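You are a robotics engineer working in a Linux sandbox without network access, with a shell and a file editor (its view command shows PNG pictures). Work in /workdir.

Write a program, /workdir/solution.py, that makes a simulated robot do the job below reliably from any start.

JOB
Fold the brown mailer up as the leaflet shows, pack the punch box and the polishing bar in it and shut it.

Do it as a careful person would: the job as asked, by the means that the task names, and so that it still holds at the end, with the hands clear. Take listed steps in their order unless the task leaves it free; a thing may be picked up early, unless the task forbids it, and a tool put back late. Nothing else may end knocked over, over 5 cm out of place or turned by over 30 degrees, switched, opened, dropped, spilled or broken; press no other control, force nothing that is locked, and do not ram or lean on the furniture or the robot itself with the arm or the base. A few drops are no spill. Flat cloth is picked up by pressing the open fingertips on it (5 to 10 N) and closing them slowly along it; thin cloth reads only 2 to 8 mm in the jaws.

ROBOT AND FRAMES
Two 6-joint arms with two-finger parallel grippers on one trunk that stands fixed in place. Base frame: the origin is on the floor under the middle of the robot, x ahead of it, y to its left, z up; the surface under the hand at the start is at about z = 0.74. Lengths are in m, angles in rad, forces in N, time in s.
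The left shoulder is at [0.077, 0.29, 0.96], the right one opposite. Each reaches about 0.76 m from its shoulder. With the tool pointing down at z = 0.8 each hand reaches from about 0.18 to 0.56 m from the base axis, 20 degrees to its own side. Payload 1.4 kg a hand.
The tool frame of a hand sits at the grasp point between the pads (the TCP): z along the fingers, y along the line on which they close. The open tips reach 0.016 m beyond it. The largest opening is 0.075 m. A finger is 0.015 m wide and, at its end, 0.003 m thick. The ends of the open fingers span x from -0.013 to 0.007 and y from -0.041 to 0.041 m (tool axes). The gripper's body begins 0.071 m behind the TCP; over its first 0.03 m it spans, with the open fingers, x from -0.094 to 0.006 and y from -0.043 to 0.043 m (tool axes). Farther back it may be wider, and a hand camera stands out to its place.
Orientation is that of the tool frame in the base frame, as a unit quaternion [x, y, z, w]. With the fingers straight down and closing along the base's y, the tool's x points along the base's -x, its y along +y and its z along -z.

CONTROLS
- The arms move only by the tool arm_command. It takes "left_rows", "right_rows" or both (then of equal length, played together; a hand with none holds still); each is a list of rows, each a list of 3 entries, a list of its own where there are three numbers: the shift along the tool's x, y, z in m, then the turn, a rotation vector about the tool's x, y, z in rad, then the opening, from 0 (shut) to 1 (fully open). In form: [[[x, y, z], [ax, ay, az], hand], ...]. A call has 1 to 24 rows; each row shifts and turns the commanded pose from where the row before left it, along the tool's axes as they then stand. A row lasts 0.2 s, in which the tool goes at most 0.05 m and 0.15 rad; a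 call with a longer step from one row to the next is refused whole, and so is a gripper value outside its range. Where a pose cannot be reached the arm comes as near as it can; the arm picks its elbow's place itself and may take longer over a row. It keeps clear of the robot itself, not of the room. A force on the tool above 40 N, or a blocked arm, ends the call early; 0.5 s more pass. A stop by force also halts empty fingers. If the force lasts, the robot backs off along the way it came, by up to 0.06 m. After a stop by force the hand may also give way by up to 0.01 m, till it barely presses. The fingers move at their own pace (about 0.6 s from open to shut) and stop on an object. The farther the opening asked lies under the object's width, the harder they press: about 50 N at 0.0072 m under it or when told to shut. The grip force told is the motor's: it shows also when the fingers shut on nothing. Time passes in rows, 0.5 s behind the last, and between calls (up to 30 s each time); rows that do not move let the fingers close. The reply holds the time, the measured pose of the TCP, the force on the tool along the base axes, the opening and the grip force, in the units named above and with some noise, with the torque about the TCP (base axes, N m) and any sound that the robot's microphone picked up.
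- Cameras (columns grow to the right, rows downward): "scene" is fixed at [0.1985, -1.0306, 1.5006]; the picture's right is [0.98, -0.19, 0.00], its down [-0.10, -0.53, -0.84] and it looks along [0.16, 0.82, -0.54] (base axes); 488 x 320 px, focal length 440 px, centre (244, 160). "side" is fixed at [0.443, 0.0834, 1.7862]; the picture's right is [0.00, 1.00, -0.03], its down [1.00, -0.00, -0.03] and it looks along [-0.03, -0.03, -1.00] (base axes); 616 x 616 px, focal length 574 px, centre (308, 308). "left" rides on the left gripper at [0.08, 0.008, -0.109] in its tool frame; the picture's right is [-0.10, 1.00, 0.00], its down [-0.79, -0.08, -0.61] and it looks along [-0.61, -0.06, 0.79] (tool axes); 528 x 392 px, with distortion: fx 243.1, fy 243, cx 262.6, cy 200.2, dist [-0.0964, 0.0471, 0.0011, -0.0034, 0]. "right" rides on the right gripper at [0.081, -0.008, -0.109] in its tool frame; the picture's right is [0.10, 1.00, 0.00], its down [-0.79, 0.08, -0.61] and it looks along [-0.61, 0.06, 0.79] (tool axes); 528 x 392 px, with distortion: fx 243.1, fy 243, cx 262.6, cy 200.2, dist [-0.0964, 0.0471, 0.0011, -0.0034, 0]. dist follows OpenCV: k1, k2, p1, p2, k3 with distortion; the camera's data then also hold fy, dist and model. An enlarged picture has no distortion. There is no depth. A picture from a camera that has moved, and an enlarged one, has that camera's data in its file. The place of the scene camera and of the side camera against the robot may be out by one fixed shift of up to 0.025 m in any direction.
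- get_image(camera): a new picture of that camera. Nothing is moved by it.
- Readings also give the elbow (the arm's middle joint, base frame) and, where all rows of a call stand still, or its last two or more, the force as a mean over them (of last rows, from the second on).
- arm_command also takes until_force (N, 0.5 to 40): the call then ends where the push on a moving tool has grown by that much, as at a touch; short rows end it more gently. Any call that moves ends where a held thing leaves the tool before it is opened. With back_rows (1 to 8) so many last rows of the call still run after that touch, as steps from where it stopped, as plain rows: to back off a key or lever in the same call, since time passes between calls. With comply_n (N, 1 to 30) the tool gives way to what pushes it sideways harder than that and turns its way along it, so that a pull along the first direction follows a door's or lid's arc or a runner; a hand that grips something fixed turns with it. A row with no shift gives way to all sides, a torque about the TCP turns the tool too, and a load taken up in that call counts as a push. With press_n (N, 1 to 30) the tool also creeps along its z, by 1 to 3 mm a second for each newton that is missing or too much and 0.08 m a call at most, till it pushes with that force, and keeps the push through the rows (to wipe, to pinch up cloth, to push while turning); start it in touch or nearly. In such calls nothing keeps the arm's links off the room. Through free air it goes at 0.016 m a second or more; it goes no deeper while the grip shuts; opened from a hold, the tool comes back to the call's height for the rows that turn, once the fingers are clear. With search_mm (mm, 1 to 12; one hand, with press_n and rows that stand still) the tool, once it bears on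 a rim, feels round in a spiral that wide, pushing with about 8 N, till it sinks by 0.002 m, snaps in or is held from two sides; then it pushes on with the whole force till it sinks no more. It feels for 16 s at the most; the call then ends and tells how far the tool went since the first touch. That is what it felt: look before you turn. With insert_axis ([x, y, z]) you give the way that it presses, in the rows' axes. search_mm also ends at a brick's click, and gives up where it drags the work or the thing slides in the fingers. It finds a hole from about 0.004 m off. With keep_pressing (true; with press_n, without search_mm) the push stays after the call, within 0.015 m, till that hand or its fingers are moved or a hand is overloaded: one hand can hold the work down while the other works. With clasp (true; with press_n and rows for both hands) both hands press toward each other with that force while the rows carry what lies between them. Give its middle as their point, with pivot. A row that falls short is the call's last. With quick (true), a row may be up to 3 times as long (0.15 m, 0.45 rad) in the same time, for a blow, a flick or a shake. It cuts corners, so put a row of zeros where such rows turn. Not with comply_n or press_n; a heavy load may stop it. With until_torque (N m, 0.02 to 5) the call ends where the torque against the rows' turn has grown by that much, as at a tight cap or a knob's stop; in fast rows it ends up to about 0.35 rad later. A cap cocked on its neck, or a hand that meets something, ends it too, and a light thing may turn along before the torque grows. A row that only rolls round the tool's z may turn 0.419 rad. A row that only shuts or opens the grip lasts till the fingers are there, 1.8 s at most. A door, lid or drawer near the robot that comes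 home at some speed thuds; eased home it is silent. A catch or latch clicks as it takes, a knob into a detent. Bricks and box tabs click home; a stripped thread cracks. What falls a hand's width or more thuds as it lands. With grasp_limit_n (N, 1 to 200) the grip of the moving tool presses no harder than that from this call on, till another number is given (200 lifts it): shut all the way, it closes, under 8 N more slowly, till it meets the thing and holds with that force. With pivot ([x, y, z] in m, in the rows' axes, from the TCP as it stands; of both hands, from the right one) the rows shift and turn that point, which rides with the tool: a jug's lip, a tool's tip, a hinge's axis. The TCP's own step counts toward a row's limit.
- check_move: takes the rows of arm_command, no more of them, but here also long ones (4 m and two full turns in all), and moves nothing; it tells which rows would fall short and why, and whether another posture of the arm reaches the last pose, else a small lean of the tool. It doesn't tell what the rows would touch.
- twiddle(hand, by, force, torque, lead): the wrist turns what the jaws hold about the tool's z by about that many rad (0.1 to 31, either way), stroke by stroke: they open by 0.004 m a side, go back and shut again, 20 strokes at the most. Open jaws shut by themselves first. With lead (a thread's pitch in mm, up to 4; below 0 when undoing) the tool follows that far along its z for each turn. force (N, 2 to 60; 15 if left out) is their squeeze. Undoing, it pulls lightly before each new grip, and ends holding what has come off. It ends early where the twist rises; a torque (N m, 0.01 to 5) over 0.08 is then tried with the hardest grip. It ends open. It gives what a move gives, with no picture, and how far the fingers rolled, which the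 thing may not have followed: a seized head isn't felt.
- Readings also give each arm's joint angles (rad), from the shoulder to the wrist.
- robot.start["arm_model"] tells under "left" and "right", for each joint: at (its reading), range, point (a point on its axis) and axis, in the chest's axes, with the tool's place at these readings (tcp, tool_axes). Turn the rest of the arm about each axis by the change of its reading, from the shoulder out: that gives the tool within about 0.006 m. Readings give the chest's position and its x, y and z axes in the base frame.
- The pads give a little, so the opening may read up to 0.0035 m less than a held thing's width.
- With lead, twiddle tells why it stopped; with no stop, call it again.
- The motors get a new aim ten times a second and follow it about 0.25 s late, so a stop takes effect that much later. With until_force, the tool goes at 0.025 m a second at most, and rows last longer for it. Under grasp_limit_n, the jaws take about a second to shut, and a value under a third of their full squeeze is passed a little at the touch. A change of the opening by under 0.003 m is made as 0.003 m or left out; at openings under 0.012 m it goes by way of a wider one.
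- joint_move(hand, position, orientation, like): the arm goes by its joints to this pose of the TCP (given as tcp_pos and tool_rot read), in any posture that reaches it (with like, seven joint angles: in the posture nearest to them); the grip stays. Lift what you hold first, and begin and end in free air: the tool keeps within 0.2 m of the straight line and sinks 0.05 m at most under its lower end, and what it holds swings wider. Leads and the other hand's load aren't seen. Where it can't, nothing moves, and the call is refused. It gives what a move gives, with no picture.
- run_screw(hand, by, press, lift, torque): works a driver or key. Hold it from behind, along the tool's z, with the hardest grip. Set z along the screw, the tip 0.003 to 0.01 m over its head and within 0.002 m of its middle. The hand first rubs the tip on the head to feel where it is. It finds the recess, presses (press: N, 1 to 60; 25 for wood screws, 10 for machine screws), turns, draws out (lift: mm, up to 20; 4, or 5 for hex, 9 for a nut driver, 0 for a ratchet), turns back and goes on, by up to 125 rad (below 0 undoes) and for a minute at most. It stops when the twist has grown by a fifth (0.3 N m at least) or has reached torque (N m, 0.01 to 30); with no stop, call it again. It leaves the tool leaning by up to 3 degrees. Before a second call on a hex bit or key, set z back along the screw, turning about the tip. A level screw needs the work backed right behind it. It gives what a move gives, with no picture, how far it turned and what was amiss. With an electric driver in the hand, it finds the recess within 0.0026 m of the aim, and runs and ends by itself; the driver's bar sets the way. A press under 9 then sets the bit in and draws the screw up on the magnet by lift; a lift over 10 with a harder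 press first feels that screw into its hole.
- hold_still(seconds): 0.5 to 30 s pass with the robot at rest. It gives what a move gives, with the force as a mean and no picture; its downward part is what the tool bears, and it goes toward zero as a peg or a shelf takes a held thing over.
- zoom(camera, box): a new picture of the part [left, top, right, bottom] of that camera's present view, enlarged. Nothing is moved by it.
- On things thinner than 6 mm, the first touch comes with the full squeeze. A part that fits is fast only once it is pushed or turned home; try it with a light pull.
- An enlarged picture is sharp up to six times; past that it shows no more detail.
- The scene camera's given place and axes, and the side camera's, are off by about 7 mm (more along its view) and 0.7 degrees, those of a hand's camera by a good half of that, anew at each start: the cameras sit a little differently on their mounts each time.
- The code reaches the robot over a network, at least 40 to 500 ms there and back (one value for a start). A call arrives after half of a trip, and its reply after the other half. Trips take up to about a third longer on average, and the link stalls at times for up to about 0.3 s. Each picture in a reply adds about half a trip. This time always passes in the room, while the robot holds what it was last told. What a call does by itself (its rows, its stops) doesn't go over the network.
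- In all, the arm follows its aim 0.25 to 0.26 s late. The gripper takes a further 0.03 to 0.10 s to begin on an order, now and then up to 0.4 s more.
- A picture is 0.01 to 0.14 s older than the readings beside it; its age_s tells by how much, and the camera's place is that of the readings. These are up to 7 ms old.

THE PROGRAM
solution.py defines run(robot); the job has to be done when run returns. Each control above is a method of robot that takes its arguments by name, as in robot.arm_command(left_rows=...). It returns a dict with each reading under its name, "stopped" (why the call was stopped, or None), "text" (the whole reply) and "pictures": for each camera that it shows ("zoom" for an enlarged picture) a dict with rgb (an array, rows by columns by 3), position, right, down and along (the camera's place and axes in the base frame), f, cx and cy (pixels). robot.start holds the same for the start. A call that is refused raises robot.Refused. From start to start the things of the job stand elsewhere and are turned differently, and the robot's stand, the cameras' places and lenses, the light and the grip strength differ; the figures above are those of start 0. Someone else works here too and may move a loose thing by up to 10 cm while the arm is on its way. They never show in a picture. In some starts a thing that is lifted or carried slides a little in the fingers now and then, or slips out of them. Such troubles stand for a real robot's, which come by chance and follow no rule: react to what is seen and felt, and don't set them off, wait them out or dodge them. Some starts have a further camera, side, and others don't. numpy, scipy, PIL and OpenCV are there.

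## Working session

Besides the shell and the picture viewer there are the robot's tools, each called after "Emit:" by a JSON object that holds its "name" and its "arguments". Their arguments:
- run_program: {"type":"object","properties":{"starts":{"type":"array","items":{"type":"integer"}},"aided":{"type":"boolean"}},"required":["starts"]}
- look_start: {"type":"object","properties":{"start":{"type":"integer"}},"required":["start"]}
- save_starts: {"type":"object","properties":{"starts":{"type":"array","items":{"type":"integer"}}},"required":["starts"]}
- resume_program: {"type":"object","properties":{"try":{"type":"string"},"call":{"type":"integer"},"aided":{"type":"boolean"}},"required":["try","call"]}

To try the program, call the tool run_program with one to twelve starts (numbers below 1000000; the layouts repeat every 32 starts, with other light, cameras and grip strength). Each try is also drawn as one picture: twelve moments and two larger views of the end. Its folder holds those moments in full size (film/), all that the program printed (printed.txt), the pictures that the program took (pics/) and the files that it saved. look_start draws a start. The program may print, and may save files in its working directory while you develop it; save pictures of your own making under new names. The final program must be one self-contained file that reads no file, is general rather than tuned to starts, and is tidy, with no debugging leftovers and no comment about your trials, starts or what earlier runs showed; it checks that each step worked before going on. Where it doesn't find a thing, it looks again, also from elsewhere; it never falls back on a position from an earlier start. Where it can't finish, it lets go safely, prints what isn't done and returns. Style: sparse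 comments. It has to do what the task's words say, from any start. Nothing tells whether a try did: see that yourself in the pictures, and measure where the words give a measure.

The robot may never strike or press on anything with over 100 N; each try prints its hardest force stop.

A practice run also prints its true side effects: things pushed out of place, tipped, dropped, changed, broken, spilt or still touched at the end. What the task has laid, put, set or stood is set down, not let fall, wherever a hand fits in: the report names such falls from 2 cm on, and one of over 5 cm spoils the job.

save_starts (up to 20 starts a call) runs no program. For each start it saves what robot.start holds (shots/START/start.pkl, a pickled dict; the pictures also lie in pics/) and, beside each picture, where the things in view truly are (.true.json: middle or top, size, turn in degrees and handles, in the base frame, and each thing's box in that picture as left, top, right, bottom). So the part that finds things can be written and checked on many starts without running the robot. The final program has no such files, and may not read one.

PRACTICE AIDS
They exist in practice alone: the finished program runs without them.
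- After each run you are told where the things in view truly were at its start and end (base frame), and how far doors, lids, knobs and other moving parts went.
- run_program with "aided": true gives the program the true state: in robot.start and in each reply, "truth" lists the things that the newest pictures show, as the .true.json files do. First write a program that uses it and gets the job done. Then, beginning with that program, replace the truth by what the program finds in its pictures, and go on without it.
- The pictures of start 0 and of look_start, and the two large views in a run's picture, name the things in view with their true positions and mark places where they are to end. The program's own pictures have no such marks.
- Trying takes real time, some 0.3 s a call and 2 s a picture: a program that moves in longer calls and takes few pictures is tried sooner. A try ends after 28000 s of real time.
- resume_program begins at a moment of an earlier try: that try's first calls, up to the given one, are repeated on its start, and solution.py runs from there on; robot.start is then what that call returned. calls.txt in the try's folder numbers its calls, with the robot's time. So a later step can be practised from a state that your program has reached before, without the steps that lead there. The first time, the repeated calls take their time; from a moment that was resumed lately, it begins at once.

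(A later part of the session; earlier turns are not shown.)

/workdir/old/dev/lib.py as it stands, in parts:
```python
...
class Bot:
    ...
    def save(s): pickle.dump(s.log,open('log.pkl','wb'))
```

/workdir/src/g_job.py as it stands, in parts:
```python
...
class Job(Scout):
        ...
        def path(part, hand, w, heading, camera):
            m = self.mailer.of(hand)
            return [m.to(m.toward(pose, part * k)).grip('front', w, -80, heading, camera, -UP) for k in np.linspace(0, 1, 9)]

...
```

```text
truly, at the end (base frame, m): brown mailer middle [0.422, 0.002, 0.741], turned -88.0 degrees; punch box middle [0.429, 0.007, 0.751], turned 95.0 degrees; brown mailer inside top [0.426, 0.003, 0.743], turned -88.0 degrees; polishing bar middle [0.426, 0.008, 0.768], turned -91.0 degrees; brown mailer left wall top middle [0.42, 0.078, 0.8], turned to 93.6 degrees (shut 90.0, open 0.0); brown mailer right wall top middle [0.425, -0.073, 0.8], turned to 92.3 degrees (shut 90.0, open 0.0); brown mailer left front ear middle [0.392, 0.076, 0.77], turned to 89.4 degrees (shut 90.0, open 0.0); brown mailer right front ear middle [0.398, -0.074, 0.77], turned to 89.4 degrees (shut 90.0, open 0.0); brown mailer left outer wall middle [0.42, 0.081, 0.771], turned to 89.5 degrees (shut 90.0, open 0.0); brown mailer left lid wing middle [0.422, 0.07, 0.777], turned to 89.0 degrees (shut 90.0, open 0.0); brown mailer left inner wall middle [0.42, 0.074, 0.771], turned to 85.7 degrees (shut 90.0, open 0.0); brown mailer right outer wall middle [0.425, -0.076, 0.771], turned to 89.5 degrees (shut 90.0, open 0.0); brown mailer right inner wall middle [0.425, -0.069, 0.771], turned to 87.0 degrees (shut 90.0, open 0.0); brown mailer right lid wing middle [0.426, -0.063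, 0.777], turned to 94.9 degrees (shut 90.0, open 0.0); brown mailer left back ear middle [0.446, 0.078, 0.769], turned to 89.4 degrees (shut 90.0, open 0.0); brown mailer right back ear middle [0.451, -0.072, 0.769], turned to 89.4 degrees (shut 90.0, open 0.0)
truly, parts that move: brown mailer right lid wing turns from 90 (shut) to 0 (open) degrees: 0 at the start, 0 to 164.9 on the way, 94.9 at the end; brown mailer right back ear turns from 90 (shut) to 0 (open) degrees: 0 at the start, 0 to 151.5 on the way, 89.4 at the end; brown mailer right inner wall turns from 90 (shut) to 0 (open) degrees: -0 at the start, -0.1 to 110.8 on the way, 87 at the end; brown mailer right wall top turns from 90 (shut) to 0 (open) degrees: -0 at the start, -0.2 to 94.9 on the way, 92.3 at the end; brown mailer right outer wall turns from 90 (shut) to 0 (open) degrees: -0 at the start, -0.1 to 90.5 on the way, 89.5 at the end; brown mailer lid turns from 90 (shut) to 0 (open) degrees: -0 at the start, -0.8 to 91.5 on the way, 91.5 at the end; brown mailer tuck flap turns from 90 (shut) to 0 (open) degrees: -0 at the start, -12 to 130.6 on the way, 88.1 at the end; brown mailer back wall turns from 90 (shut) to 0 (open) degrees: -0 at the start, -0.3 to 134.1 on the way, 91.3 at the end

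start 96015: the program ran to its end; ended at 852 s after 401 calls; force stops 0; side effects: none; picture: runs/083_start96015/film.png
truly, at the start (base frame, m): brown mailer middle [0.432, 0.01, 0.741], turned -81.0 degrees; punch box middle [0.43, 0.319, 0.748], turned -140.0 degrees; brown mailer inside top [0.436, 0.011, 0.743], turned -81.0 degrees; polishing bar middle [0.533, -0.288, 0.748], turned -51.0 degrees; white tray middle [0.5, -0.56, 0.752], turned -90.0 degrees; battery cover middle [0.53, 0.685, 0.77], turned -90.0 degrees; brown mailer left inner wall middle [0.407, 0.181, 0.741], turned to -0.0 degrees (shut 90.0, open 0.0); brown mailer right inner wall middle [0.458, -0.161, 0.741], turned to -0.0 degrees (shut 90.0, open 0.0); brown mailer left wall top middle [0.411, 0.149, 0.741], turned to -0.0 degrees (shut 90.0, open 0.0); brown mailer right front ear middle [0.372, -0.095, 0.741], turned to -0.0 degrees (shut 90.0, open 0.0); brown mailer right wall top middle [0.453, -0.129, 0.741], turned to -0.0 degrees (shut 90.0, open 0.0); battery cell middle [0.625, 0.585, 0.765], turned 90.0 degrees
truly, at the end (base frame, m): brown mailer middle [0.422, 0.008, 0.741], turned -87.0 degrees; punch box middle [0.426, 0.009, 0.751], turned 96.0 degrees; brown mailer inside top [0.426, 0.008, 0.743], turned -87.0 degrees; polishing bar middle [0.425, 0.008, 0.768], turned 89.0 degrees; brown mailer left wall top middle [0.418, 0.083, 0.8], turned to 93.8 degrees (shut 90.0, open 0.0); brown mailer right wall top middle [0.425, -0.068, 0.8], turned to 93.1 degrees (shut 90.0, open 0.0); brown mailer left front ear middle [0.391, 0.081, 0.77], turned to 89.4 degrees (shut 90.0, open 0.0); brown mailer left outer wall middle [0.418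, 0.086, 0.771], turned to 89.5 degrees (shut 90.0, open 0.0); brown mailer left inner wall middle [0.419, 0.079, 0.771], turned to 85.5 degrees (shut 90.0, open 0.0); brown mailer left lid wing middle [0.42, 0.074, 0.777], turned to 90.9 degrees (shut 90.0, open 0.0); brown mailer right front ear middle [0.398, -0.069, 0.77], turned to 89.4 degrees (shut 90.0, open 0.0); brown mailer right outer wall middle [0.426, -0.071, 0.771], turned to 89.5 degrees (shut 90.0, open 0.0); brown mailer left back ear middle [0.445, 0.084, 0.769], turned to 89.4 degrees (shut 90.0, open 0.0); brown mailer right inner wall middle [0.425, -0.064, 0.771], turned to 86.2 degrees (shut 90.0, open 0.0); brown mailer right lid wing middle [0.427, -0.059, 0.777], turned to 91.6 degrees (shut 90.0, open 0.0); brown mailer right back ear middle [0.452, -0.066, 0.769], turned to 89.4 degrees (shut 90.0, open 0.0)
truly, parts that move: brown mailer left inner wall turns from 90 (shut) to 0 (open) degrees: -0 at the start, -0.1 to 105.1 on the way, 85.5 at the end; brown mailer right inner wall turns from 90 (shut) to 0 (open) degrees: -0 at the start, -0 to 110.7 on the way, 86.2 at the end; brown mailer left wall top turns from 90 (shut) to 0 (open) degrees: -0 at the start, -0.1 to 98.6 on the way, 93.8 at the end; brown mailer right front ear turns from 90 (shut) to 0 (open) degrees: -0 at the start, -1.9 to 163.1 on the way, 89.4 at the end; brown mailer right wall top turns from 90 (shut) to 0 (open) degrees: -0 at the start, -0 to 95.1 on the way, 93.1 at the end; brown mailer left front ear turns from 90 (shut) to 0 (open) degrees: -0 at the start, -1.8 to 162.4 on the way, 89.4 at the end; brown mailer left outer wall turns from 90 (shut) to 0 (open) degrees: -0 at the start, -0.1 to 90.4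 on the way, 89.5 at the end; brown mailer left back ear turns from 90 (shut) to 0 (open) degrees: 0 at the start, 0 to 155.8 on the way, 89.4 at the end

start 96019: the program ran to its end; ended at 865 s after 403 calls; force stops 0; side effects: none; picture: runs/083_start96019/film.png
truly, at the start (base frame, m): brown mailer middle [0.446, -0.119, 0.741], turned -43.0 degrees; punch box middle [0.378, 0.135, 0.748], turned 132.0 degrees; brown mailer inside top [0.449, -0.116, 0.743], turned -43.0 degrees; polishing bar middle [0.401, -0.363, 0.748], turned -95.0 degrees; brown mailer right front ear middle [0.464, -0.24, 0.741], turned to -0.0 degrees (shut 90.0, open 0.0); brown mailer front wall middle [0.394, -0.175, 0.741], turned to 0.0 degrees (shut 90.0, open 0.0); brown mailer left front ear middle [0.325, -0.108, 0.741], turned to -0.0 degrees (shut 90.0, open 0.0); brown mailer right outer wall middle [0.525, -0.194, 0.741], turned to -0.0 degrees (shut 90.0, open 0.0); brown mailer right wall top middle [0.549, -0.216, 0.741], turned to -0.0 degrees (shut 90.0, open 0.0); brown mailer right inner wall middle [0.572, -0.238, 0.741], turned to -0.0 degrees (shut 90.0, open 0.0); brown mailer left outer wall middle [0.368, -0.045, 0.741], turned to -0.0 degrees (shut 90.0, open 0.0); brown mailer right back ear middle [0.568, -0.13, 0.741], turned to 0.0 degrees (shut 90.0, open 0.0); brown mailer back wall middle [0.499, -0.063, 0.741], turned to -0.0 degrees (shut 90.0, open 0.0); brown mailer left wall top middle [0.344, -0.022, 0.741], turned to -0.0 degrees (shut 90.0, open 0.0); battery cover middle [0.53, 0.535, 0.77], turned -90.0 degrees; brown mailer left inner wall middle [0.321, 0.0, 0.741], turned to -0.0 degrees (shut 90.0,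 open 0.0)
truly, at the end (base frame, m): brown mailer middle [0.43, -0.005, 0.741], turned -89.0 degrees; punch box middle [0.433, 0.001, 0.751], turned 91.0 degrees; brown mailer inside top [0.434, -0.005, 0.743], turned -89.0 degrees; polishing bar middle [0.433, 0.001, 0.768], turned 89.0 degrees; brown mailer left wall top middle [0.428, 0.07, 0.8], turned to 93.7 degrees (shut 90.0, open 0.0); brown mailer right wall top middle [0.431, -0.08, 0.8], turned to 92.6 degrees (shut 90.0, open 0.0); brown mailer left front ear middle [0.401, 0.069, 0.77], turned to 89.4 degrees (shut 90.0, open 0.0); brown mailer right front ear middle [0.404, -0.081, 0.77], turned to 89.4 degrees (shut 90.0, open 0.0); brown mailer left outer wall middle [0.428, 0.073, 0.771], turned to 89.5 degrees (shut 90.0, open 0.0); brown mailer left inner wall middle [0.429, 0.066, 0.771], turned to 85.6 degrees (shut 90.0, open 0.0); brown mailer left lid wing middle [0.43, 0.061, 0.777], turned to 91.7 degrees (shut 90.0, open 0.0); brown mailer right outer wall middle [0.432, -0.084, 0.771], turned to 89.5 degrees (shut 90.0, open 0.0); brown mailer right inner wall middle [0.431, -0.076, 0.771], turned to 86.7 degrees (shut 90.0, open 0.0); brown mailer right lid wing middle [0.433, -0.071, 0.777], turned to 93.8 degrees (shut 90.0, open 0.0); brown mailer left back ear middle [0.455, 0.071, 0.769], turned to 89.4 degrees (shut 90.0, open 0.0); brown mailer right back ear middle [0.458, -0.08, 0.769], turned to 89.4 degrees (shut 90.0, open 0.0)
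truly, parts that move: brown mailer right front ear turns from 90 (shut) to 0 (open) degrees: -0 at the start, -1.7 to 161.1 on the way, 89.4 at the end; brown mailer front wall turns from 90 (shut) to 0 (open) degrees: 0 at the start, 0 to 135.6 on the way, 89.1 at the end; brown mailer left front ear turns from 90 (shut) to 0 (open) degrees: -0 at the start, -1.5 to 161.6 on the way, 89.4 at the end; brown mailer right outer wall turns from 90 (shut) to 0 (open) degrees: -0 at the start, -0.8 to 90.4 on the way, 89.5 at the end; brown mailer right wall top turns from 90 (shut) to 0 (open) degrees: -0 at the start, -0 to 94.9 on the way, 92.6 at the end; brown mailer right inner wall turns from 90 (shut) to 0 (open) degrees: -0 at the start, -0 to 110 on the way, 86.7 at the end; brown mailer left outer wall turns from 90 (shut) to 0 (open) degrees: -0 at the start, -0.1 to 90.4 on the way, 89.5 at the end; brown mailer right back ear turns from 90 (shut) to 0 (open) degrees: 0 at the start, -0.5 to 154.9 on the way, 89.4 at the end

start 96023: the program ran to its end; ended at 891 s after 413 calls; force stops 0; side effects: none; picture: runs/083_start96023/film.png
truly, at the start (base frame, m): brown mailer middle [0.351, -0.106, 0.741], turned 118.0 degrees; punch box middle [0.314, 0.319, 0.748], turned -155.0 degrees; brown mailer inside top [0.347, -0.108, 0.743], turned 118.0 degrees; polishing bar middle [0.294, -0.307, 0.748], turned -124.0 degrees; brown mailer left back ear middle [0.329, -0.226, 0.741], turned to 0.0 degrees (shut 90.0, open 0.0); brown mailer left lid wing middle [0.258, -0.256, 0.741], turned to 0.0 degrees (shut 90.0, open 0.0); brown mailer left wall top middle [0.417, -0.23, 0.741], turned to -0.0 degrees (shut 90.0, open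 0.0); brown mailer left outer wall middle [0.402, -0.201, 0.741], turned to -0.0 degrees (shut 90.0, open 0.0); brown mailer left inner wall middle [0.432, -0.258, 0.741], turned to -0.0 degrees (shut 90.0, open 0.0); brown mailer right inner wall middle [0.269, 0.046, 0.741], turned to -0.0 degrees (shut 90.0, open 0.0); brown mailer right wall top middle [0.284, 0.018, 0.741], turned to -0.0 degrees (shut 90.0, open 0.0); brown mailer back wall middle [0.283, -0.142, 0.741], turned to -0.0 degrees (shut 90.0, open 0.0); brown mailer right outer wall middle [0.3, -0.011, 0.741], turned to -0.0 degrees (shut 90.0, open 0.0); brown mailer lid middle [0.216, -0.178, 0.741], turned to -0.0 degrees (shut 90.0, open 0.0); brown mailer right front ear middle [0.372, 0.014, 0.741], turned to -0.0 degrees (shut 90.0, open 0.0); brown mailer left front ear middle [0.462, -0.154, 0.741], turned to -0.0 degrees (shut 90.0, open 0.0)
truly, at the end (base frame, m): brown mailer middle [0.411, -0.007, 0.741], turned -89.0 degrees; punch box middle [0.415, -0.007, 0.751], turned 90.0 degrees; brown mailer inside top [0.415, -0.007, 0.743], turned -89.0 degrees; polishing bar middle [0.416, -0.006, 0.768], turned -90.0 degrees; brown mailer left wall top middle [0.41, 0.068, 0.8], turned to 92.9 degrees (shut 90.0, open 0.0); brown mailer right wall top middle [0.412, -0.082, 0.8], turned to 93.1 degrees (shut 90.0, open 0.0); brown mailer right front ear middle [0.385, -0.083, 0.77], turned to 89.4 degrees (shut 90.0, open 0.0); brown mailer left front ear middle [0.383, 0.068, 0.77], turned to 89.4 degrees (shut 90.0, open 0.0); brown mailer left outer wall middle [0.41, 0.071, 0.771], turned to 89.5 degrees (shut 90.0, open 0.0); brown mailer right outer wall middle [0.412, -0.086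, 0.771], turned to 89.5 degrees (shut 90.0, open 0.0); brown mailer left inner wall middle [0.41, 0.064, 0.771], turned to 86.4 degrees (shut 90.0, open 0.0); brown mailer left lid wing middle [0.412, 0.06, 0.777], turned to 90.2 degrees (shut 90.0, open 0.0); brown mailer right inner wall middle [0.412, -0.078, 0.771], turned to 86.2 degrees (shut 90.0, open 0.0); brown mailer right lid wing middle [0.414, -0.073, 0.777], turned to 93.8 degrees (shut 90.0, open 0.0); brown mailer left back ear middle [0.436, 0.068, 0.769], turned to 89.4 degrees (shut 90.0, open 0.0); brown mailer right back ear middle [0.439, -0.082, 0.769], turned to 89.4 degrees (shut 90.0, open 0.0)
truly, parts that move: brown mailer left back ear turns from 90 (shut) to 0 (open) degrees: 0 at the start, -1.4 to 154 on the way, 89.4 at the end; brown mailer left lid wing turns from 90 (shut) to 0 (open) degrees: 0 at the start, -1.7 to 159.1 on the way, 90.2 at the end; brown mailer left wall top turns from 90 (shut) to 0 (open) degrees: -0 at the start, -0 to 99.3 on the way, 92.9 at the end; brown mailer left outer wall turns from 90 (shut) to 0 (open) degrees: -0 at the start, -0.1 to 90.4 on the way, 89.5 at the end; brown mailer left inner wall turns from 90 (shut) to 0 (open) degrees: -0 at the start, -0 to 110.6 on the way, 86.4 at the end; brown mailer right inner wall turns from 90 (shut) to 0 (open) degrees: -0 at the start, -0 to 111.5 on the way, 86.2 at the end; brown mailer right wall top turns from 90 (shut) to 0 (open) degrees: -0 at the start, -0 to 94.9 on the way, 93.1 at the end; brown mailer back wall turns from 90 (shut) to 0 (open) degrees: -0 at the start, -0.4 to 134.6 on the way, 91.3 at the end

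start 96026: the program ran to its end; ended at 887 s after 426 calls; force stops 0; side effects: none; picture: runs/083_start96026/film.png
truly, at the start (base frame, m): brown mailer middle [0.385, -0.123, 0.741], turned -106.0 degrees; punch box middle [0.369, 0.161, 0.748], turned -42.0 degrees; brown mailer inside top [0.389, -0.124, 0.743], turned -106.0 degrees; polishing bar middle [0.305, -0.412, 0.748], turned -90.0 degrees; brown mailer left front ear middle [0.338, -0.011, 0.741], turned to -0.0 degrees (shut 90.0, open 0.0); brown mailer left wall top middle [0.423, 0.012, 0.741], turned to -0.0 degrees (shut 90.0, open 0.0); brown mailer front wall middle [0.311, -0.102, 0.741], turned to 0.0 degrees (shut 90.0, open 0.0); brown mailer left outer wall middle [0.414, -0.019, 0.741], turned to -0.0 degrees (shut 90.0, open 0.0); brown mailer left inner wall middle [0.432, 0.043, 0.741], turned to -0.0 degrees (shut 90.0, open 0.0); brown mailer right inner wall middle [0.338, -0.29, 0.741], turned to -0.0 degrees (shut 90.0, open 0.0); brown mailer right wall top middle [0.347, -0.259, 0.741], turned to -0.0 degrees (shut 90.0, open 0.0); brown mailer right front ear middle [0.287, -0.195, 0.741], turned to -0.0 degrees (shut 90.0, open 0.0); brown mailer right outer wall middle [0.356, -0.227, 0.741], turned to -0.0 degrees (shut 90.0, open 0.0); brown mailer right back ear middle [0.432, -0.236, 0.741], turned to 0.0 degrees (shut 90.0, open 0.0); brown mailer left back ear middle [0.484, -0.052, 0.741], turned to 0.0 degrees (shut 90.0, open 0.0); brown mailer back wall middle [0.459, -0.144, 0.741], turned to -0.0 degrees (shut 90.0, open 0.0)
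truly, at the end (base frame, m): brown mailer middle [0.431, 0.0, 0.741], turned -89.0 degrees; punch box middle [0.436, 0.004, 0.751], turned -86.0 degrees; brown mailer inside top [0.435, 0.0, 0.743], turned -89.0 degrees; polishing bar middle [0.435, 0.002, 0.768], turned 89.0 degrees; brown mailer left wall top middle [0.43, 0.075, 0.8], turned to 93.8 degrees (shut 90.0, open 0.0); brown mailer right wall top middle [0.433, -0.076, 0.8], turned to 91.6 degrees (shut 90.0, open 0.0); brown mailer right front ear middle [0.406, -0.076, 0.77], turned to 89.4 degrees (shut 90.0, open 0.0); brown mailer left front ear middle [0.402, 0.074, 0.77], turned to 89.4 degrees (shut 90.0, open 0.0); brown mailer left outer wall middle [0.43, 0.078, 0.771], turned to 89.5 degrees (shut 90.0, open 0.0); brown mailer right outer wall middle [0.433, -0.079, 0.771], turned to 89.5 degrees (shut 90.0, open 0.0); brown mailer left inner wall middle [0.43, 0.071, 0.771], turned to 85.5 degrees (shut 90.0, open 0.0); brown mailer left lid wing middle [0.432, 0.066, 0.777], turned to 90.5 degrees (shut 90.0, open 0.0); brown mailer right inner wall middle [0.433, -0.072, 0.772], turned to 87.7 degrees (shut 90.0, open 0.0); brown mailer right lid wing middle [0.435, -0.066, 0.777], turned to 93.6 degrees (shut 90.0, open 0.0); brown mailer left back ear middle [0.456, 0.075, 0.769], turned to 89.4 degrees (shut 90.0, open 0.0); brown mailer right back ear middle [0.459, -0.075, 0.769], turned to 89.4 degrees (shut 90.0, open 0.0)
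truly, parts that move: brown mailer left front ear turns from 90 (shut) to 0 (open) degrees: -0 at the start, -2.9 to 161.1 on the way, 89.4 at the end; brown mailer left wall top turns from 90 (shut) to 0 (open) degrees: -0 at the start, -0 to 99.1 on the way, 93.8 at the end; brown mailer front wall turns from 90 (shut) to 0 (open) degrees: 0 at the start, 0 to 135.2 on the way, 89.1 at the end; brown mailer left outer wall turns from 90 (shut) to 0 (open) degrees: -0 at the start, -1.6 to 90.4 on the way, 89.5 at the end; brown mailer left inner wall turns from 90 (shut) to 0 (open) degrees: -0 at the start, -0 to 111.7 on the way, 85.5 at the end; brown mailer right inner wall turns from 90 (shut) to 0 (open) degrees: -0 at the start, -0 to 111.4 on the way, 87.7 at the end; brown mailer right wall top turns from 90 (shut) to 0 (open) degrees: -0 at the start, -0 to 95.1 on the way, 91.6 at the end; brown mailer right front ear turns from 90 (shut) to 0 (open) degrees: -0 at the start, -1.1 to 161.6 on the way, 89.4 at the end

start 96027: the program ran to its end; ended at 956 s after 393 calls; force stops 0; side effects: none; picture: runs/083_start96027/film.png
truly, at the start (base frame, m): brown mailer middle [0.422, 0.109, 0.741], turned -111.0 degrees; punch box middle [0.499, 0.368, 0.748], turned -33.0 degrees; brown mailer inside top [0.425, 0.108, 0.743], turned -111.0 degrees; polishing bar middle [0.534, -0.17, 0.748], turned 124.0 degrees; white tray middle [0.5, -0.51, 0.752], turned -90.0 degrees; brown mailer left front ear middle [0.385, 0.225, 0.741], turned to -0.0 degrees (shut 90.0, open 0.0); brown mailer left inner wall middle [0.483, 0.271, 0.741], turned to -0.0 degrees (shut 90.0, open 0.0); brown mailer left wall top middle [0.471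, 0.241, 0.741], turned to -0.0 degrees (shut 90.0, open 0.0); battery cover middle [0.53, 0.735, 0.77], turned -90.0 degrees; brown mailer left outer wall middle [0.46, 0.21, 0.741], turned to -0.0 degrees (shut 90.0, open 0.0)
truly, at the end (base frame, m): brown mailer middle [0.423, 0.003, 0.741], turned -86.0 degrees; punch box middle [0.429, 0.007, 0.751], turned -81.0 degrees; brown mailer inside top [0.427, 0.004, 0.743], turned -86.0 degrees; polishing bar middle [0.425, 0.003, 0.768], turned 93.0 degrees; brown mailer left wall top middle [0.417, 0.078, 0.8], turned to 93.6 degrees (shut 90.0, open 0.0); brown mailer right wall top middle [0.429, -0.072, 0.8], turned to 92.9 degrees (shut 90.0, open 0.0); brown mailer left front ear middle [0.39, 0.076, 0.77], turned to 89.4 degrees (shut 90.0, open 0.0); brown mailer right front ear middle [0.402, -0.074, 0.77], turned to 89.4 degrees (shut 90.0, open 0.0); brown mailer left outer wall middle [0.417, 0.082, 0.771], turned to 89.5 degrees (shut 90.0, open 0.0); brown mailer right outer wall middle [0.429, -0.075, 0.771], turned to 89.5 degrees (shut 90.0, open 0.0); brown mailer left inner wall middle [0.418, 0.075, 0.771], turned to 85.7 degrees (shut 90.0, open 0.0); brown mailer left lid wing middle [0.42, 0.07, 0.777], turned to 90.9 degrees (shut 90.0, open 0.0); brown mailer right inner wall middle [0.429, -0.068, 0.771], turned to 86.4 degrees (shut 90.0, open 0.0); brown mailer right lid wing middle [0.43, -0.063, 0.777], turned to 91.5 degrees (shut 90.0, open 0.0); brown mailer left back ear middle [0.444, 0.08, 0.769], turned to 89.4 degrees (shut 90.0, open 0.0); brown mailer right back ear middle [0.455, -0.069, 0.769], turned to 89.4 degrees (shut 90.0, open 0.0)
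truly, parts that move: brown mailer left front ear turns from 90 (shut) to 0 (open) degrees: -0 at the start, -1.7 to 161.6 on the way, 89.4 at the end; brown mailer left inner wall turns from 90 (shut) to 0 (open) degrees: -0 at the start, -0 to 110.1 on the way, 85.7 at the end; brown mailer left wall top turns from 90 (shut) to 0 (open) degrees: -0 at the start, -0 to 99.3 on the way, 93.6 at the end; brown mailer left outer wall turns from 90 (shut) to 0 (open) degrees: -0 at the start, -0.1 to 90.4 on the way, 89.5 at the end; brown mailer front wall turns from 90 (shut) to 0 (open) degrees: 0 at the start, 0 to 135.7 on the way, 89.1 at the end; brown mailer left back ear turns from 90 (shut) to 0 (open) degrees: 0 at the start, -1.1 to 155.3 on the way, 89.4 at the end; brown mailer right front ear turns from 90 (shut) to 0 (open) degrees: -0 at the start, -1.6 to 163.3 on the way, 89.4 at the end; brown mailer back wall turns from 90 (shut) to 0 (open) degrees: -0 at the start, -0.3 to 133.1 on the way, 91.3 at the end

start 96029: the program ran to its end; ended at 952 s after 414 calls; force stops 0; side effects: none; picture: runs/083_start96029/film.png
truly, at the start (base frame, m): brown mailer middle [0.435, 0.003, 0.741], turned -76.0 degrees; punch box middle [0.496, 0.27, 0.748], turned 63.0 degrees; brown mailer inside top [0.439, 0.004, 0.743], turned -76.0 degrees; polishing bar middle [0.639, -0.245, 0.748], turned 7.0 degrees; white tray middle [0.5, -0.61, 0.752], turned -90.0 degrees; battery cover middle [0.53, 0.635, 0.77], turned -90.0 degrees; brown mailer left inner wall middle [0.393, 0.171, 0.741], turned to -0.0 degrees (shut 90.0, open 0.0); battery cell middle [0.625, 0.535, 0.765], turned 90.0 degrees; brown mailer left wall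 top middle [0.401, 0.14, 0.741], turned to -0.0 degrees (shut 90.0, open 0.0); brown mailer right inner wall middle [0.477, -0.164, 0.741], turned to -0.0 degrees (shut 90.0, open 0.0); battery cell middle [0.625, 0.59, 0.765], turned 90.0 degrees
truly, at the end (base frame, m): brown mailer middle [0.414, -0.002, 0.741], turned -88.0 degrees; punch box middle [0.42, 0.002, 0.751], turned -85.0 degrees; brown mailer inside top [0.418, -0.002, 0.743], turned -88.0 degrees; polishing bar middle [0.418, 0.002, 0.768], turned 88.0 degrees; brown mailer right wall top middle [0.416, -0.077, 0.8], turned to 92.6 degrees (shut 90.0, open 0.0); brown mailer left wall top middle [0.412, 0.074, 0.8], turned to 94.0 degrees (shut 90.0, open 0.0); brown mailer right front ear middle [0.389, -0.078, 0.77], turned to 89.4 degrees (shut 90.0, open 0.0); brown mailer left front ear middle [0.384, 0.073, 0.77], turned to 89.4 degrees (shut 90.0, open 0.0); brown mailer right outer wall middle [0.416, -0.08, 0.771], turned to 89.5 degrees (shut 90.0, open 0.0); brown mailer left outer wall middle [0.412, 0.077, 0.771], turned to 89.5 degrees (shut 90.0, open 0.0); brown mailer right inner wall middle [0.416, -0.073, 0.771], turned to 86.7 degrees (shut 90.0, open 0.0); brown mailer right lid wing middle [0.417, -0.068, 0.777], turned to 92.2 degrees (shut 90.0, open 0.0); brown mailer left lid wing middle [0.414, 0.065, 0.777], turned to 90.0 degrees (shut 90.0, open 0.0); brown mailer left inner wall middle [0.412, 0.07, 0.771], turned to 85.2 degrees (shut 90.0, open 0.0); brown mailer left back ear middle [0.438, 0.074, 0.769], turned to 89.4 degrees (shut 90.0, open 0.0); brown mailer right back ear middle [0.442, -0.076, 0.769], turned to 89.4 degrees (shut 90.0, open 0.0)
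truly, parts that move: brown mailer left inner wall turns from 90 (shut) to 0 (open) degrees: -0 at the start, -0 to 104.5 on the way, 85.2 at the end; brown mailer left wall top turns from 90 (shut) to 0 (open) degrees: -0 at the start, -0 to 99.2 on the way, 94 at the end; brown mailer right inner wall turns from 90 (shut) to 0 (open) degrees: -0 at the start, -0 to 110.6 on the way, 86.7 at the end; brown mailer left outer wall turns from 90 (shut) to 0 (open) degrees: -0 at the start, -0.1 to 90.4 on the way, 89.5 at the end; brown mailer left front ear turns from 90 (shut) to 0 (open) degrees: -0 at the start, -1.5 to 163 on the way, 89.4 at the end; brown mailer left back ear turns from 90 (shut) to 0 (open) degrees: 0 at the start, 0 to 150.9 on the way, 89.4 at the end; brown mailer left lid wing turns from 90 (shut) to 0 (open) degrees: 0 at the start, -0.5 to 156.8 on the way, 90 at the end; brown mailer front wall turns from 90 (shut) to 0 (open) degrees: 0 at the start, 0 to 135.6 on the way, 89.1 at the end
```

```bash
cd /workdir; cmp solution.py bak/solution_082.py && echo same; wc -l solution.py; grep -n "open(\|truth\|imwrite\|\.save(\|pickle\|print(" solution.py | head -40; grep -n "#" solution.py | head -80; ls runs | grep 083; ls runs/$(ls runs | grep 083 | head -1)/pics | tail -8
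```

```text
same
2130 solution.py
2105:            print(f'{goal}: {trouble}')
2124:            print('not done:', ', '.join(stage[0] for stage in stages))
23:# ---------------------------------------------------------------- geometry
104:# ---------------------------------------------------------------- the mailer
265:# ---------------------------------------------------------------- the arms
485:# ---------------------------------------------------------------- seeing
867:# ---------------------------------------------------------------- the robot
907:            # A flap that folds away between the jaws reads as a lost hold, and a firm push as a block.
1056:# ---------------------------------------------------------------- looking
1254:# ---------------------------------------------------------------- the job
1311:    # Small moves
1351:    # Holding the mailer by its lid
1414:    # Laying the blank out
1491:    # Front and back wall
1581:    # Ears and side walls
1772:    # The items
1926:    # Wings, tuck flap and lid
2058:    # The whole
083_start96000
083_start96001
083_start96005
083_start96008
083_start96009
083_start96012
083_start96015
083_start96019
083_start96023
083_start96026
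083_start96027
083_start96029
446_zoom.json
446_zoom.png
447_zoom.json
447_zoom.png
448_zoom.json
448_zoom.png
449_zoom.json
449_zoom.png
```

```bash
cd /workdir; cat > /tmp/mont083.py <<'EOF'
import glob, os
from PIL import Image, ImageDraw
runs = sorted(glob.glob('runs/083_*'))
W,H=330,250
sheet = Image.new('RGB',(W*6,H*4),'white')
for i,r in enumerate(runs):
    ps = sorted(glob.glob(r+'/pics/*_zoom.png'), key=lambda p:int(os.path.basename(p).split('_')[0]))[-2:]
    for j,p in enumerate(ps):
        im = Image.open(p).convert('RGB'); im.thumbnail((W,H))
        d=ImageDraw.Draw(im); d.text((3,3), r[-5:]+' '+os.path.basename(p), fill='red')
        k=i*2+j
        sheet.paste(im,((k%6)*W,(k//6)*H))
sheet.save('pics/close_083.png')
EOF
python3 /tmp/mont083.py; ls runs/083_start96000; for r in runs/083_*; do echo "== $r"; cat $r/printed.txt | tail -5; done
```

```text
calls.txt
film
film.png
pics
printed.txt
solution.py
== runs/083_start96000
== runs/083_start96001
find the blank and the items: row 15 (row 15: the arm would meet the robot's body; short by 0.008 m and 0.035 rad)
== runs/083_start96005
== runs/083_start96008
== runs/083_start96009
== runs/083_start96012
== runs/083_start96015
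== runs/083_start96019
== runs/083_start96023
== runs/083_start96026
== runs/083_start96027
== runs/083_start96029
```

View /workdir/pics/close_083.png

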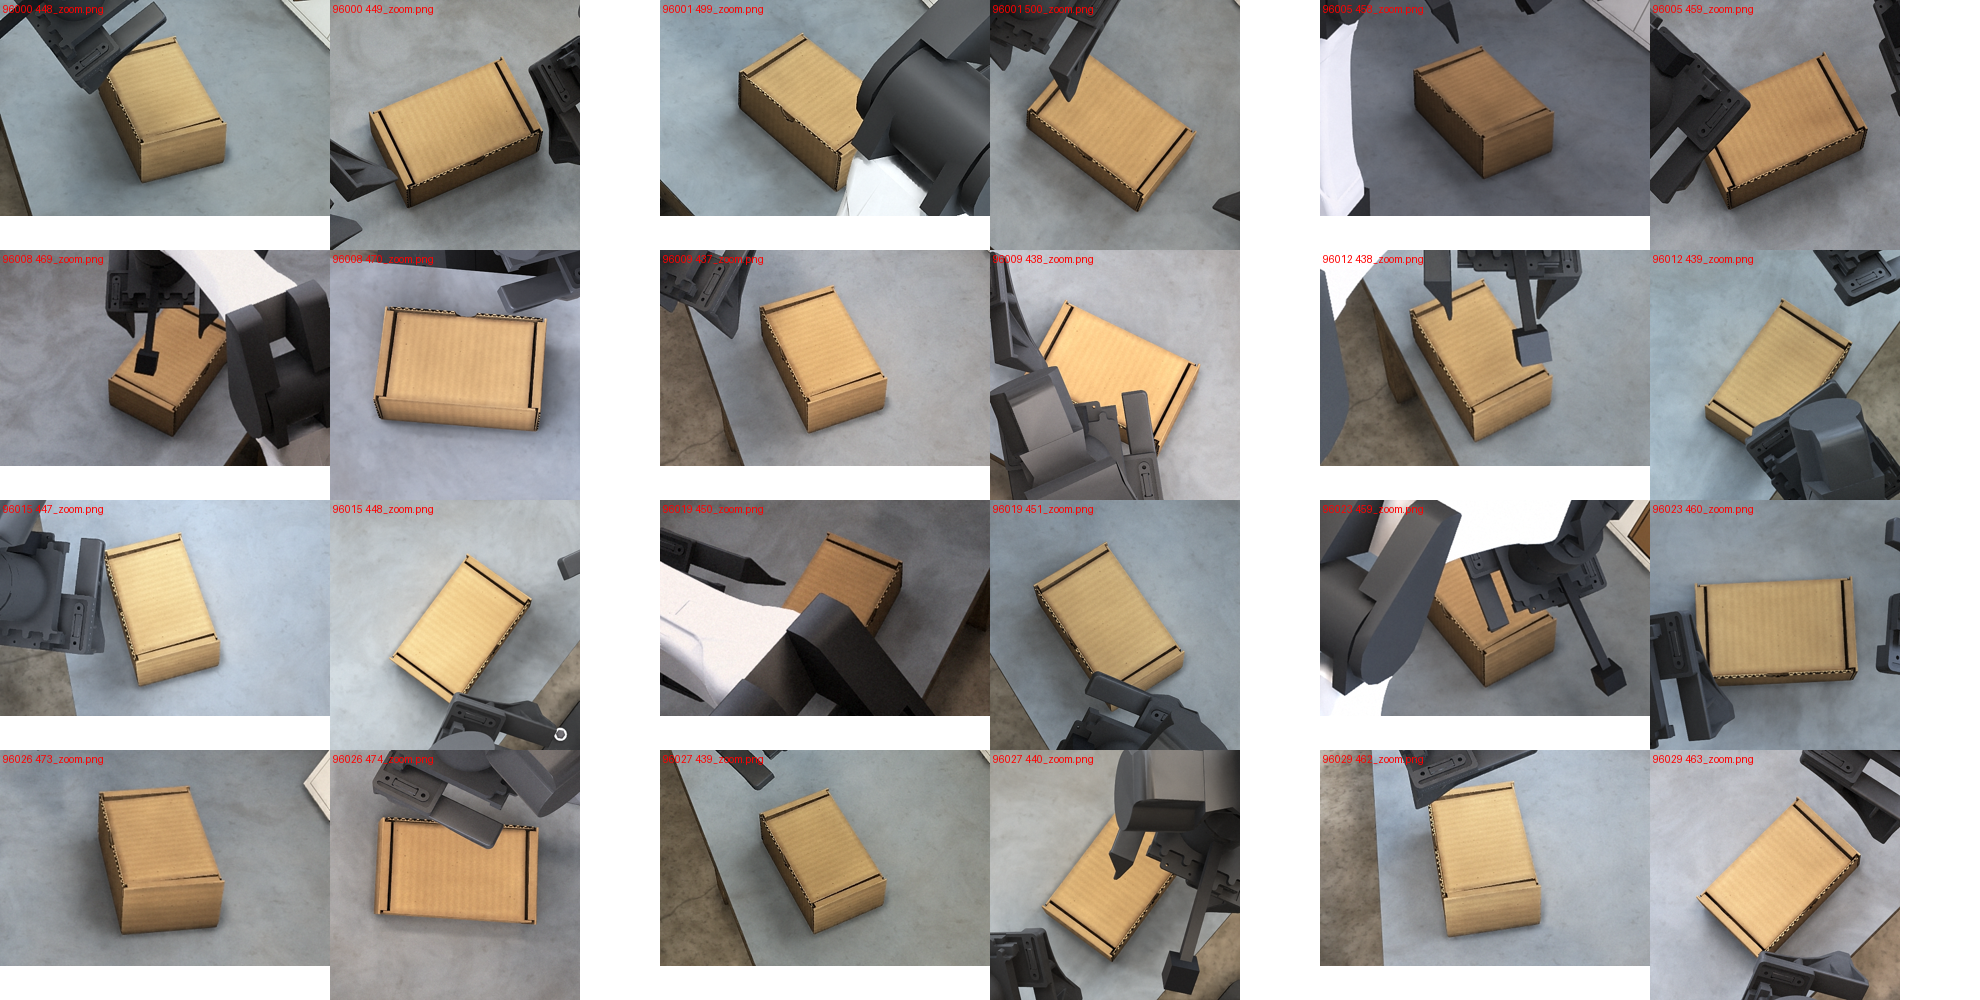

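```bash
cd /workdir; head -5 runs/083_start96000/calls.txt | cut -c1-300; for r in runs/082_* runs/083_*; do echo "== $r $(wc -l < $r/calls.txt) calls; printed: $(cat $r/printed.txt | tr '\n' '|' | cut -c1-200)"; grep -i -o "stopped.*\|slip.*\|left the.*\|thud.*\|leaves.*" $r/calls.txt | cut -c1-80 | sed 's/[0-9.]\+/N/g' | sort | uniq -c | sort -rn | head -6; done
```

```text
1 2.6 s arm_command
2 6.2 s arm_command
3 6.2 s get_image
4 6.3 s get_image
5 6.4 s get_image
== runs/082_start64003 459 calls; printed: 
== runs/082_start64007 414 calls; printed: 
== runs/082_start64010 406 calls; printed: 
== runs/082_start64011 415 calls; printed: 
== runs/082_start64013 411 calls; printed: raise the lid: stopped in row 16 (right hand): the held thing left the tool; the commanded pose is now the measured one|
== runs/082_start64014 401 calls; printed: 
== runs/082_start64016 408 calls; printed: 
== runs/082_start64017 440 calls; printed: 
== runs/082_start64018 405 calls; printed: 
== runs/082_start64021 399 calls; printed: 
== runs/082_start64022 404 calls; printed: 
== runs/082_start64025 466 calls; printed: pack the punch box: stopped in row 3 (left hand): the held thing left the tool; the commanded pose is now the measured one|
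== runs/083_start96000 405 calls; printed: 
== runs/083_start96001 449 calls; printed: find the blank and the items: row 15 (row 15: the arm would meet the robot's body; short by 0.008 m and 0.035 rad)|
== runs/083_start96005 413 calls; printed: 
== runs/083_start96008 421 calls; printed: 
== runs/083_start96009 391 calls; printed: 
== runs/083_start96012 391 calls; printed: 
== runs/083_start96015 401 calls; printed: 
== runs/083_start96019 403 calls; printed: 
== runs/083_start96023 413 calls; printed: 
== runs/083_start96026 426 calls; printed: 
== runs/083_start96027 393 calls; printed: 
== runs/083_start96029 414 calls; printed: 
```

```bash
cd /workdir; sed -n 895,935p solution.py; sed -n 1772,1925p solution.py; sed -n 2058,2130p solution.py
```

```text
            moves = [(tcp - hand.command[0], rotvec(hand.command[1].T @ axes)) for hand, (tcp, axes, _) in zip(moving, aims)]
            parts = int(max(max(norm(shift) / .049, norm(turn) / .148) for shift, turn in moves)) + 1
            steps += [step] * parts
            for hand, (shift, turn), (tcp, axes, way) in zip(moving, moves, aims):
                for k in range(parts):
                    local = shift @ hand.command[1] @ rot(turn * k / parts) / parts
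                    rows[hand.name + '_rows'].append([local.tolist(), (turn / parts).tolist(), min(1., way.gap / OPEN)])
                hand.command = tcp, axes
        for hand in moving:
            hand.sent, hand.rows = (hand.way, hand.q, hand.slack), []
        for start in range(0, len(steps), 24):
            reply = self.robot.arm_command(**{key: part[start:start + 24] for key, part in rows.items()}, **options)
            # A flap that folds away between the jaws reads as a lost hold, and a firm push as a block.
            stop = re.search(r'row (\d+) \((\w+) hand\).*(left the tool|blocked)', reply['stopped'] or '')
            pusher = stop and stop[3] == 'blocked' and getattr(self, stop[2])
            if stop and not any(len(hand.load) for hand in self.hands) and (not pusher or norm(pusher.way.force) > 3):
                before = {hand: hand.tcp for hand in self.hands}
                self.take(dict(reply, stopped=None))
                for hand in self.hands:
                    hand.command, hand.adrift = hand.tcp if hand in moving else before[hand], True
                    hand.rows = goals[hand][steps[start:][:int(stop[1])][-1]:]
                if pusher:
                    pusher.pause(2, force=pusher.way.force * .85)
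                return self.go(**options)
            self.take(reply)

    def take(self, reply):
        for hand in self.hands:
            hand.read(reply)
        self.clicked |= 'click' in str(reply.get('heard'))
        reason = reply['stopped'] or next((str(text) for key, text in reply.items() if 'out of reach' in key), None)
        if reason:
            self.caution += .004 * ("robot's body" in reason)
            for hand in self.hands:
                hand.restart(hand.way.gap)
            raise Trouble(reason)

    def braced(self, hand):
        """Plays the hand's rows while the other hand leans against their push."""
        other, share = self.other(hand), vec(.8, .8, .5)
        force = other.way.force + hand.sent[0].force * share
    # The items

    def grips(self, hand, pose, leans, tilts):
        """The ways (flip, lean, tilt) to take an item at this pose, the best first."""
        def worth(option):
            way = item_grip(pose, *option)
            ease = self.ease(hand, way, way.shifted(UP * .07), *[way.shifted(-back * way.axes[:, 2]) for back in (.03, .07)])
            return ease if ease < .02 else min(ease, .2) + 1 - .008 * abs(option[2] - tilts[0]) - .002 * abs(option[1] - leans[0])

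        rated = [(worth(option), option) for option in itertools.product((0, 180), leans, tilts)]
        return [option for value, option in sorted(rated, reverse=True) if value > .02]

    def packing_grips(self, hand, pose):
        return self.grips(hand, pose, (35, 31), np.array([-6, 0, -11]) * hand.side)

    def pick(self, hand, name, option):
        """Looks at an item from just over it, takes it and lifts it. Tells whether it was there."""
        pose = self.items[name]
        way = item_grip(pose, *option)
        over = Way(way.tip - .07 * way.axes[:, 2], way.axes, OPEN)
        self.travel(hand, over)
        hand.pause(2)
        self.go()
        seen, score = find_item(self.picture(hand.name), name, pose[:2], (.04, .04))
        if score < .3:
            seen = self.locate(name, near=pose)
            self.travel(hand, over)
        seen[2] = pose[2] + wrap(seen[2] - pose[2], 180)
        self.items[name], way = seen, item_grip(seen, *option)
        if (norm(seen[:2] - pose[:2]) > .03 or abs(seen[2] - pose[2]) > 20
                or self.ease(hand, way, way.shifted(-.03 * way.axes[:, 2])) < -.01):
            return False
        hand.line(*[Way(way.tip - back * way.axes[:, 2], way.axes, 56) for back in (.03, .012, .006, .003, 0)], step=.012)
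        hand.pause(5, gap=0)
        self.go(grasp_limit_n=30)
        if not 30 < hand.opening < 43:
            hand.withdraw(.06, hand.opening + 10)
            self.go(grasp_limit_n=200)
            return False
        axes, middle, half = item_box(name, self.items.pop(name))
        self.taken = name, seen, way
        places = middle + np.linspace(-1, 1, 5)[:, None] * axes[:, 0] * (half[0] - .012)
        hand.load = np.c_[(places - way.tip) @ way.axes + TCP_TO_TIP, np.full(5, .02)]
        hand.shift(UP * .03, step=.015)
        self.go()
        return True

    def set_down(self, hand, way):
        hand.line(way, Way(force=-3 * UP), Way(), step=.005)
        self.go()
        if hand.opening < 12:
            raise Trouble('an item slipped out of the fingers')
        hand.pause(3, gap=44, force=ZERO)
        hand.load = hand.load[:0]
        self.go(grasp_limit_n=200)

    def lay(self, hand, name, pose, way):
        self.travel(hand, replace(way, gap=0).shifted(UP * .03))
        hand.line(way.shifted(UP * .01))
        self.set_down(hand, way)
        self.items[name] = pose
        hand.shift(UP * .05)
        self.go()

    def needed(self):
        """Boxes round the table space that the mailer and the hands will sweep."""
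        start, bend, leave = self.stations()
        boxes, last = [], self.mailer.to(front=self.mailer['front'])
        for goal, creases in (start, {}), (bend, {'front': 90}), (leave, {}), (self.home(), {'back': 90}):
            moved = [last.to(last.toward(goal, part), **creases) for part in np.linspace(0, 1, 7)]
            boxes += [box for mailer in moved for box in mailer.boxes()]
            last = moved[-1]
        zones = [(self.lid_hand, start, (35, -170), (40, 75)), (self.lid_hand, start, (-10, 255), (40, 30)),
                 (self.lid_hand, leave, (85, 255), (105, 50))] + [(hand, self.home(), (245, 88), (67, 62)) for hand in self.hands]
        for hand, pose, middle, half in zones:
            m = flat_blank(pose).of(hand)
            boxes.append((m.axes[0], m.at(*middle, 0), vec(*half, 20) / 1e3))
        return boxes

    def spare(self, name, poses, boxes):
        """How far an item at each of the poses is from the boxes."""
        rim = vec(*[(x, y, -.8) for x in np.linspace(-1, 1, 5) for y in (-1, 1)]) * ITEM_HALF[name]
        rims = np.array([middle + rim @ axes.T for axes, middle, _ in (item_box(name, pose) for pose in poses)])
        return np.min([box_distance(rims, boxes[k:k + 40]).min(1) for k in range(0, len(boxes), 40)], 0)

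    def parking(self, hand, name, boxes, least):
        """A grip, a pose clear of the boxes from which the item can be packed, and the waypoint that lays it there."""
        low, high = (self.edge, .15), (self.leaflet(), self.widths[hand] - .003)
        poses = vec(*itertools.product(np.arange(self.edge + .02, .7, .015), np.arange(.2, .48, .01), range(-90, 90, 30)))
        extent = np.abs(np.stack([cos(poses[:, 2]), sin(poses[:, 2])], 1))
        extent = extent * ITEM_HALF[name][0] + extent[:, ::-1] * ITEM_HALF[name][1]
        inset = np.minimum(poses[:, :2] - extent - low, high - poses[:, :2] - extent).min(1)
        poses, inset = poses[inset > 0] * (1, hand.side, 1), inset[inset > 0]
        spare = self.spare(name, poses, boxes)
        order = np.argsort(.04 * norm(poses[:, :2] - self.items[name][:2]) - np.minimum(spare, .035) - np.minimum(inset, .03) / 3)
        options = self.grips(hand, self.items[name], (20, 5, 32, 42, 48, -8, -20), (0, -7, 7, -14, 14, -21, 21))
        for goal in poses[order[spare[order] > least][:200]]:
            if len(self.packing_grips(hand, goal)) > 2:
                for (flip, lean, tilt), turn in itertools.product(options[:12], (0, 180)):
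                    way = item_grip(goal, turn, lean, tilt / 2)
                    if self.ease(hand, way, way.shifted(UP * .05)) > .03:
                        return (flip, lean, tilt), goal, way

    def park(self, hand, name, boxes):
        """Moves an item that is too near the boxes, or that cannot be packed from where it lies."""
        boxes = boxes + [item_box(each, pose) for each, pose in self.items.items() if each != name]
        for _ in range(4):
            pose = self.items[name]
            spare = self.spare(name, [pose], boxes)[0] if self.packing_grips(hand, pose) else -1
            if spare > .016 or not (plan := self.parking(hand, name, boxes, spare + .01 if spare > 0 else 0)):
                return
            option, goal, way = plan
            if self.pick(hand, name, option):
                self.lay(hand, name, goal, way)

    def hand_for(self, name):
        pose = self.items[name] if name in self.items else self.locate(name, near=self.taken[1])
        return self.left if pose[1] > self.mailer.pose[1] else self.right

    def clear_table(self):
        for name in ITEM_HALF:
            self.park(self.hand_for(name), name, self.needed())

    def pack(self, name, level):
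        """One hand holds the lid back while the other lays the item in, at this height over the floor."""
        hand = self.hand_for(name)
        other = self.other(hand)
        self.hold_lid(other, self.home(.42, .04 * other.side, -19 * other.side))
        self.upright()
        self.look()
        for _ in range(4):
            self.park(hand, name, self.mailer.boxes())
            options = self.packing_grips(hand, self.items[name])
            if options and self.pick(hand, name, options[0]):
                break
        else:
            raise Trouble(f'the {name} cannot be taken')
        m = self.mailer.of(hand)

        def over(v, height, tilt):
            axes = about(UP, m.pose[2] + 90 + 3 * hand.side) @ about(LEFT, -tilt) @ hand.aim(90, 35)
            return Way(m.at(-3.5, v, height + 8.5), axes)

        way_in = [over(-60, 110, 14), over(-10, 85, 14), over(3, 55, 12), over(5, level + 14, 8)]
        self.travel(hand, replace(way_in[0], gap=0).shifted(m.dir(.13, -.02, .02)))
        hand.line(way_in[0])
        hand.line(*way_in[1:], step=.013)
        self.set_down(hand, over(5, level, 6.5))
        hand.line(*way_in[::-1], step=.015)
        self.go()

    def packed(self, name):
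        return name not in self.items and any(tinted_area(view, name, self.mailer) > 2e-4 for view in self.views)

    # The whole

    def recover(self):
        """Lays a held item back and takes the hands off whatever they touch."""
        self.holder = None
        for hand in self.hands:
            hand.cancel()
        for hand in self.hands:
            if len(hand.load) and hand.opening > 12:
                with suppress(Trouble):
                    self.lay(hand, *self.taken)
        with suppress(Trouble):
            for hand in self.hands:
                hand.load = hand.load[:0]
                hand.line(Way(gap=min(OPEN, hand.opening + 25) if hand.opening > 1 else None, force=ZERO))
                hand.pause(2)
                for way in (-.05 * hand.way.axes[:, 2], UP * .04):
                    if self.ease(hand, hand.way.shifted(way)) > 0:
                        hand.shift(way)
            self.go(grasp_limit_n=200)

    def angle(self, hand, panel):
        return self.mailer.of(hand)[panel]

    def stages(self):
        """The job in the leaflet's order: (goal, action, the panels that it moves, the test that it is done)."""
        yield 'raise the lid', self.crease_lid, ['lid'], lambda: self.mailer['lid'] > 10
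        yield 'fold the front wall', self.fold_front, ['front', 'lid'], lambda: self.mailer['front'] > 72
        yield 'fold the back wall', self.fold_back, ['back', 'lid'], lambda: self.mailer['back'] > 68
        for hand in self.hands:
            yield (f'fold the {hand.name} ears', partial(self.fold_ears, hand), ends(hand, 'front_ear', 'back_ear') + ['back'],
                   lambda hand=hand: not self.open_ears(hand))
        for hand in self.right, self.left:
            yield (f'lock the {hand.name} side wall', partial(self.fold_side, hand), ends(hand, 'outer', 'top', 'inner'),
                   partial(self.locked, hand))
        for name, level in ('punch box', 0), ('polishing bar', 17):
            yield f'pack the {name}', partial(self.pack, name, level), ['floor'], partial(self.packed, name)
        yield 'fold the right wing', self.fold_first_wing, ['wingR'], lambda: self.mailer['wingR'] > 81
        yield 'fold the tuck flap', self.fold_tuck, ['tuck'], lambda: self.mailer['tuck'] > 61
        yield 'fold the left wing', partial(self.fold_last_wing, self.left), ['wingL', 'lid'], lambda: self.mailer['wingL'] > 81
        yield 'shut the lid', self.shut, ['lid', 'tuck', 'wingL', 'wingR'], lambda: self.mailer['lid'] > 86

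    def attempt(self, goal, act, *arguments):
        try:
            act(*arguments)
            return True
        except Trouble as trouble:
            print(f'{goal}: {trouble}')
            self.recover()
            return False

    def achieve(self, goal, act, worked=None, done=None):
        """Repeats an action till it has run through or, where there is a test, till a look shows that it has worked."""
        for _ in range(4):
            ran = self.attempt(goal, act)
            if done and not any(self.attempt(goal, self.look, worked) for _ in range(3)):
                break
            if done() if done else ran:
                return True
        return False

    def work(self):
        stages = [('find the blank and the items', self.survey), *self.stages()]
        while stages and self.achieve(*stages[0]):
            del stages[0]
        if stages:
            print('not done:', ', '.join(stage[0] for stage in stages))
            self.recover()
        any(self.attempt('clear the hands', self.retire, *self.hands) for _ in range(2))


def run(robot):
    Job(robot).work()
```

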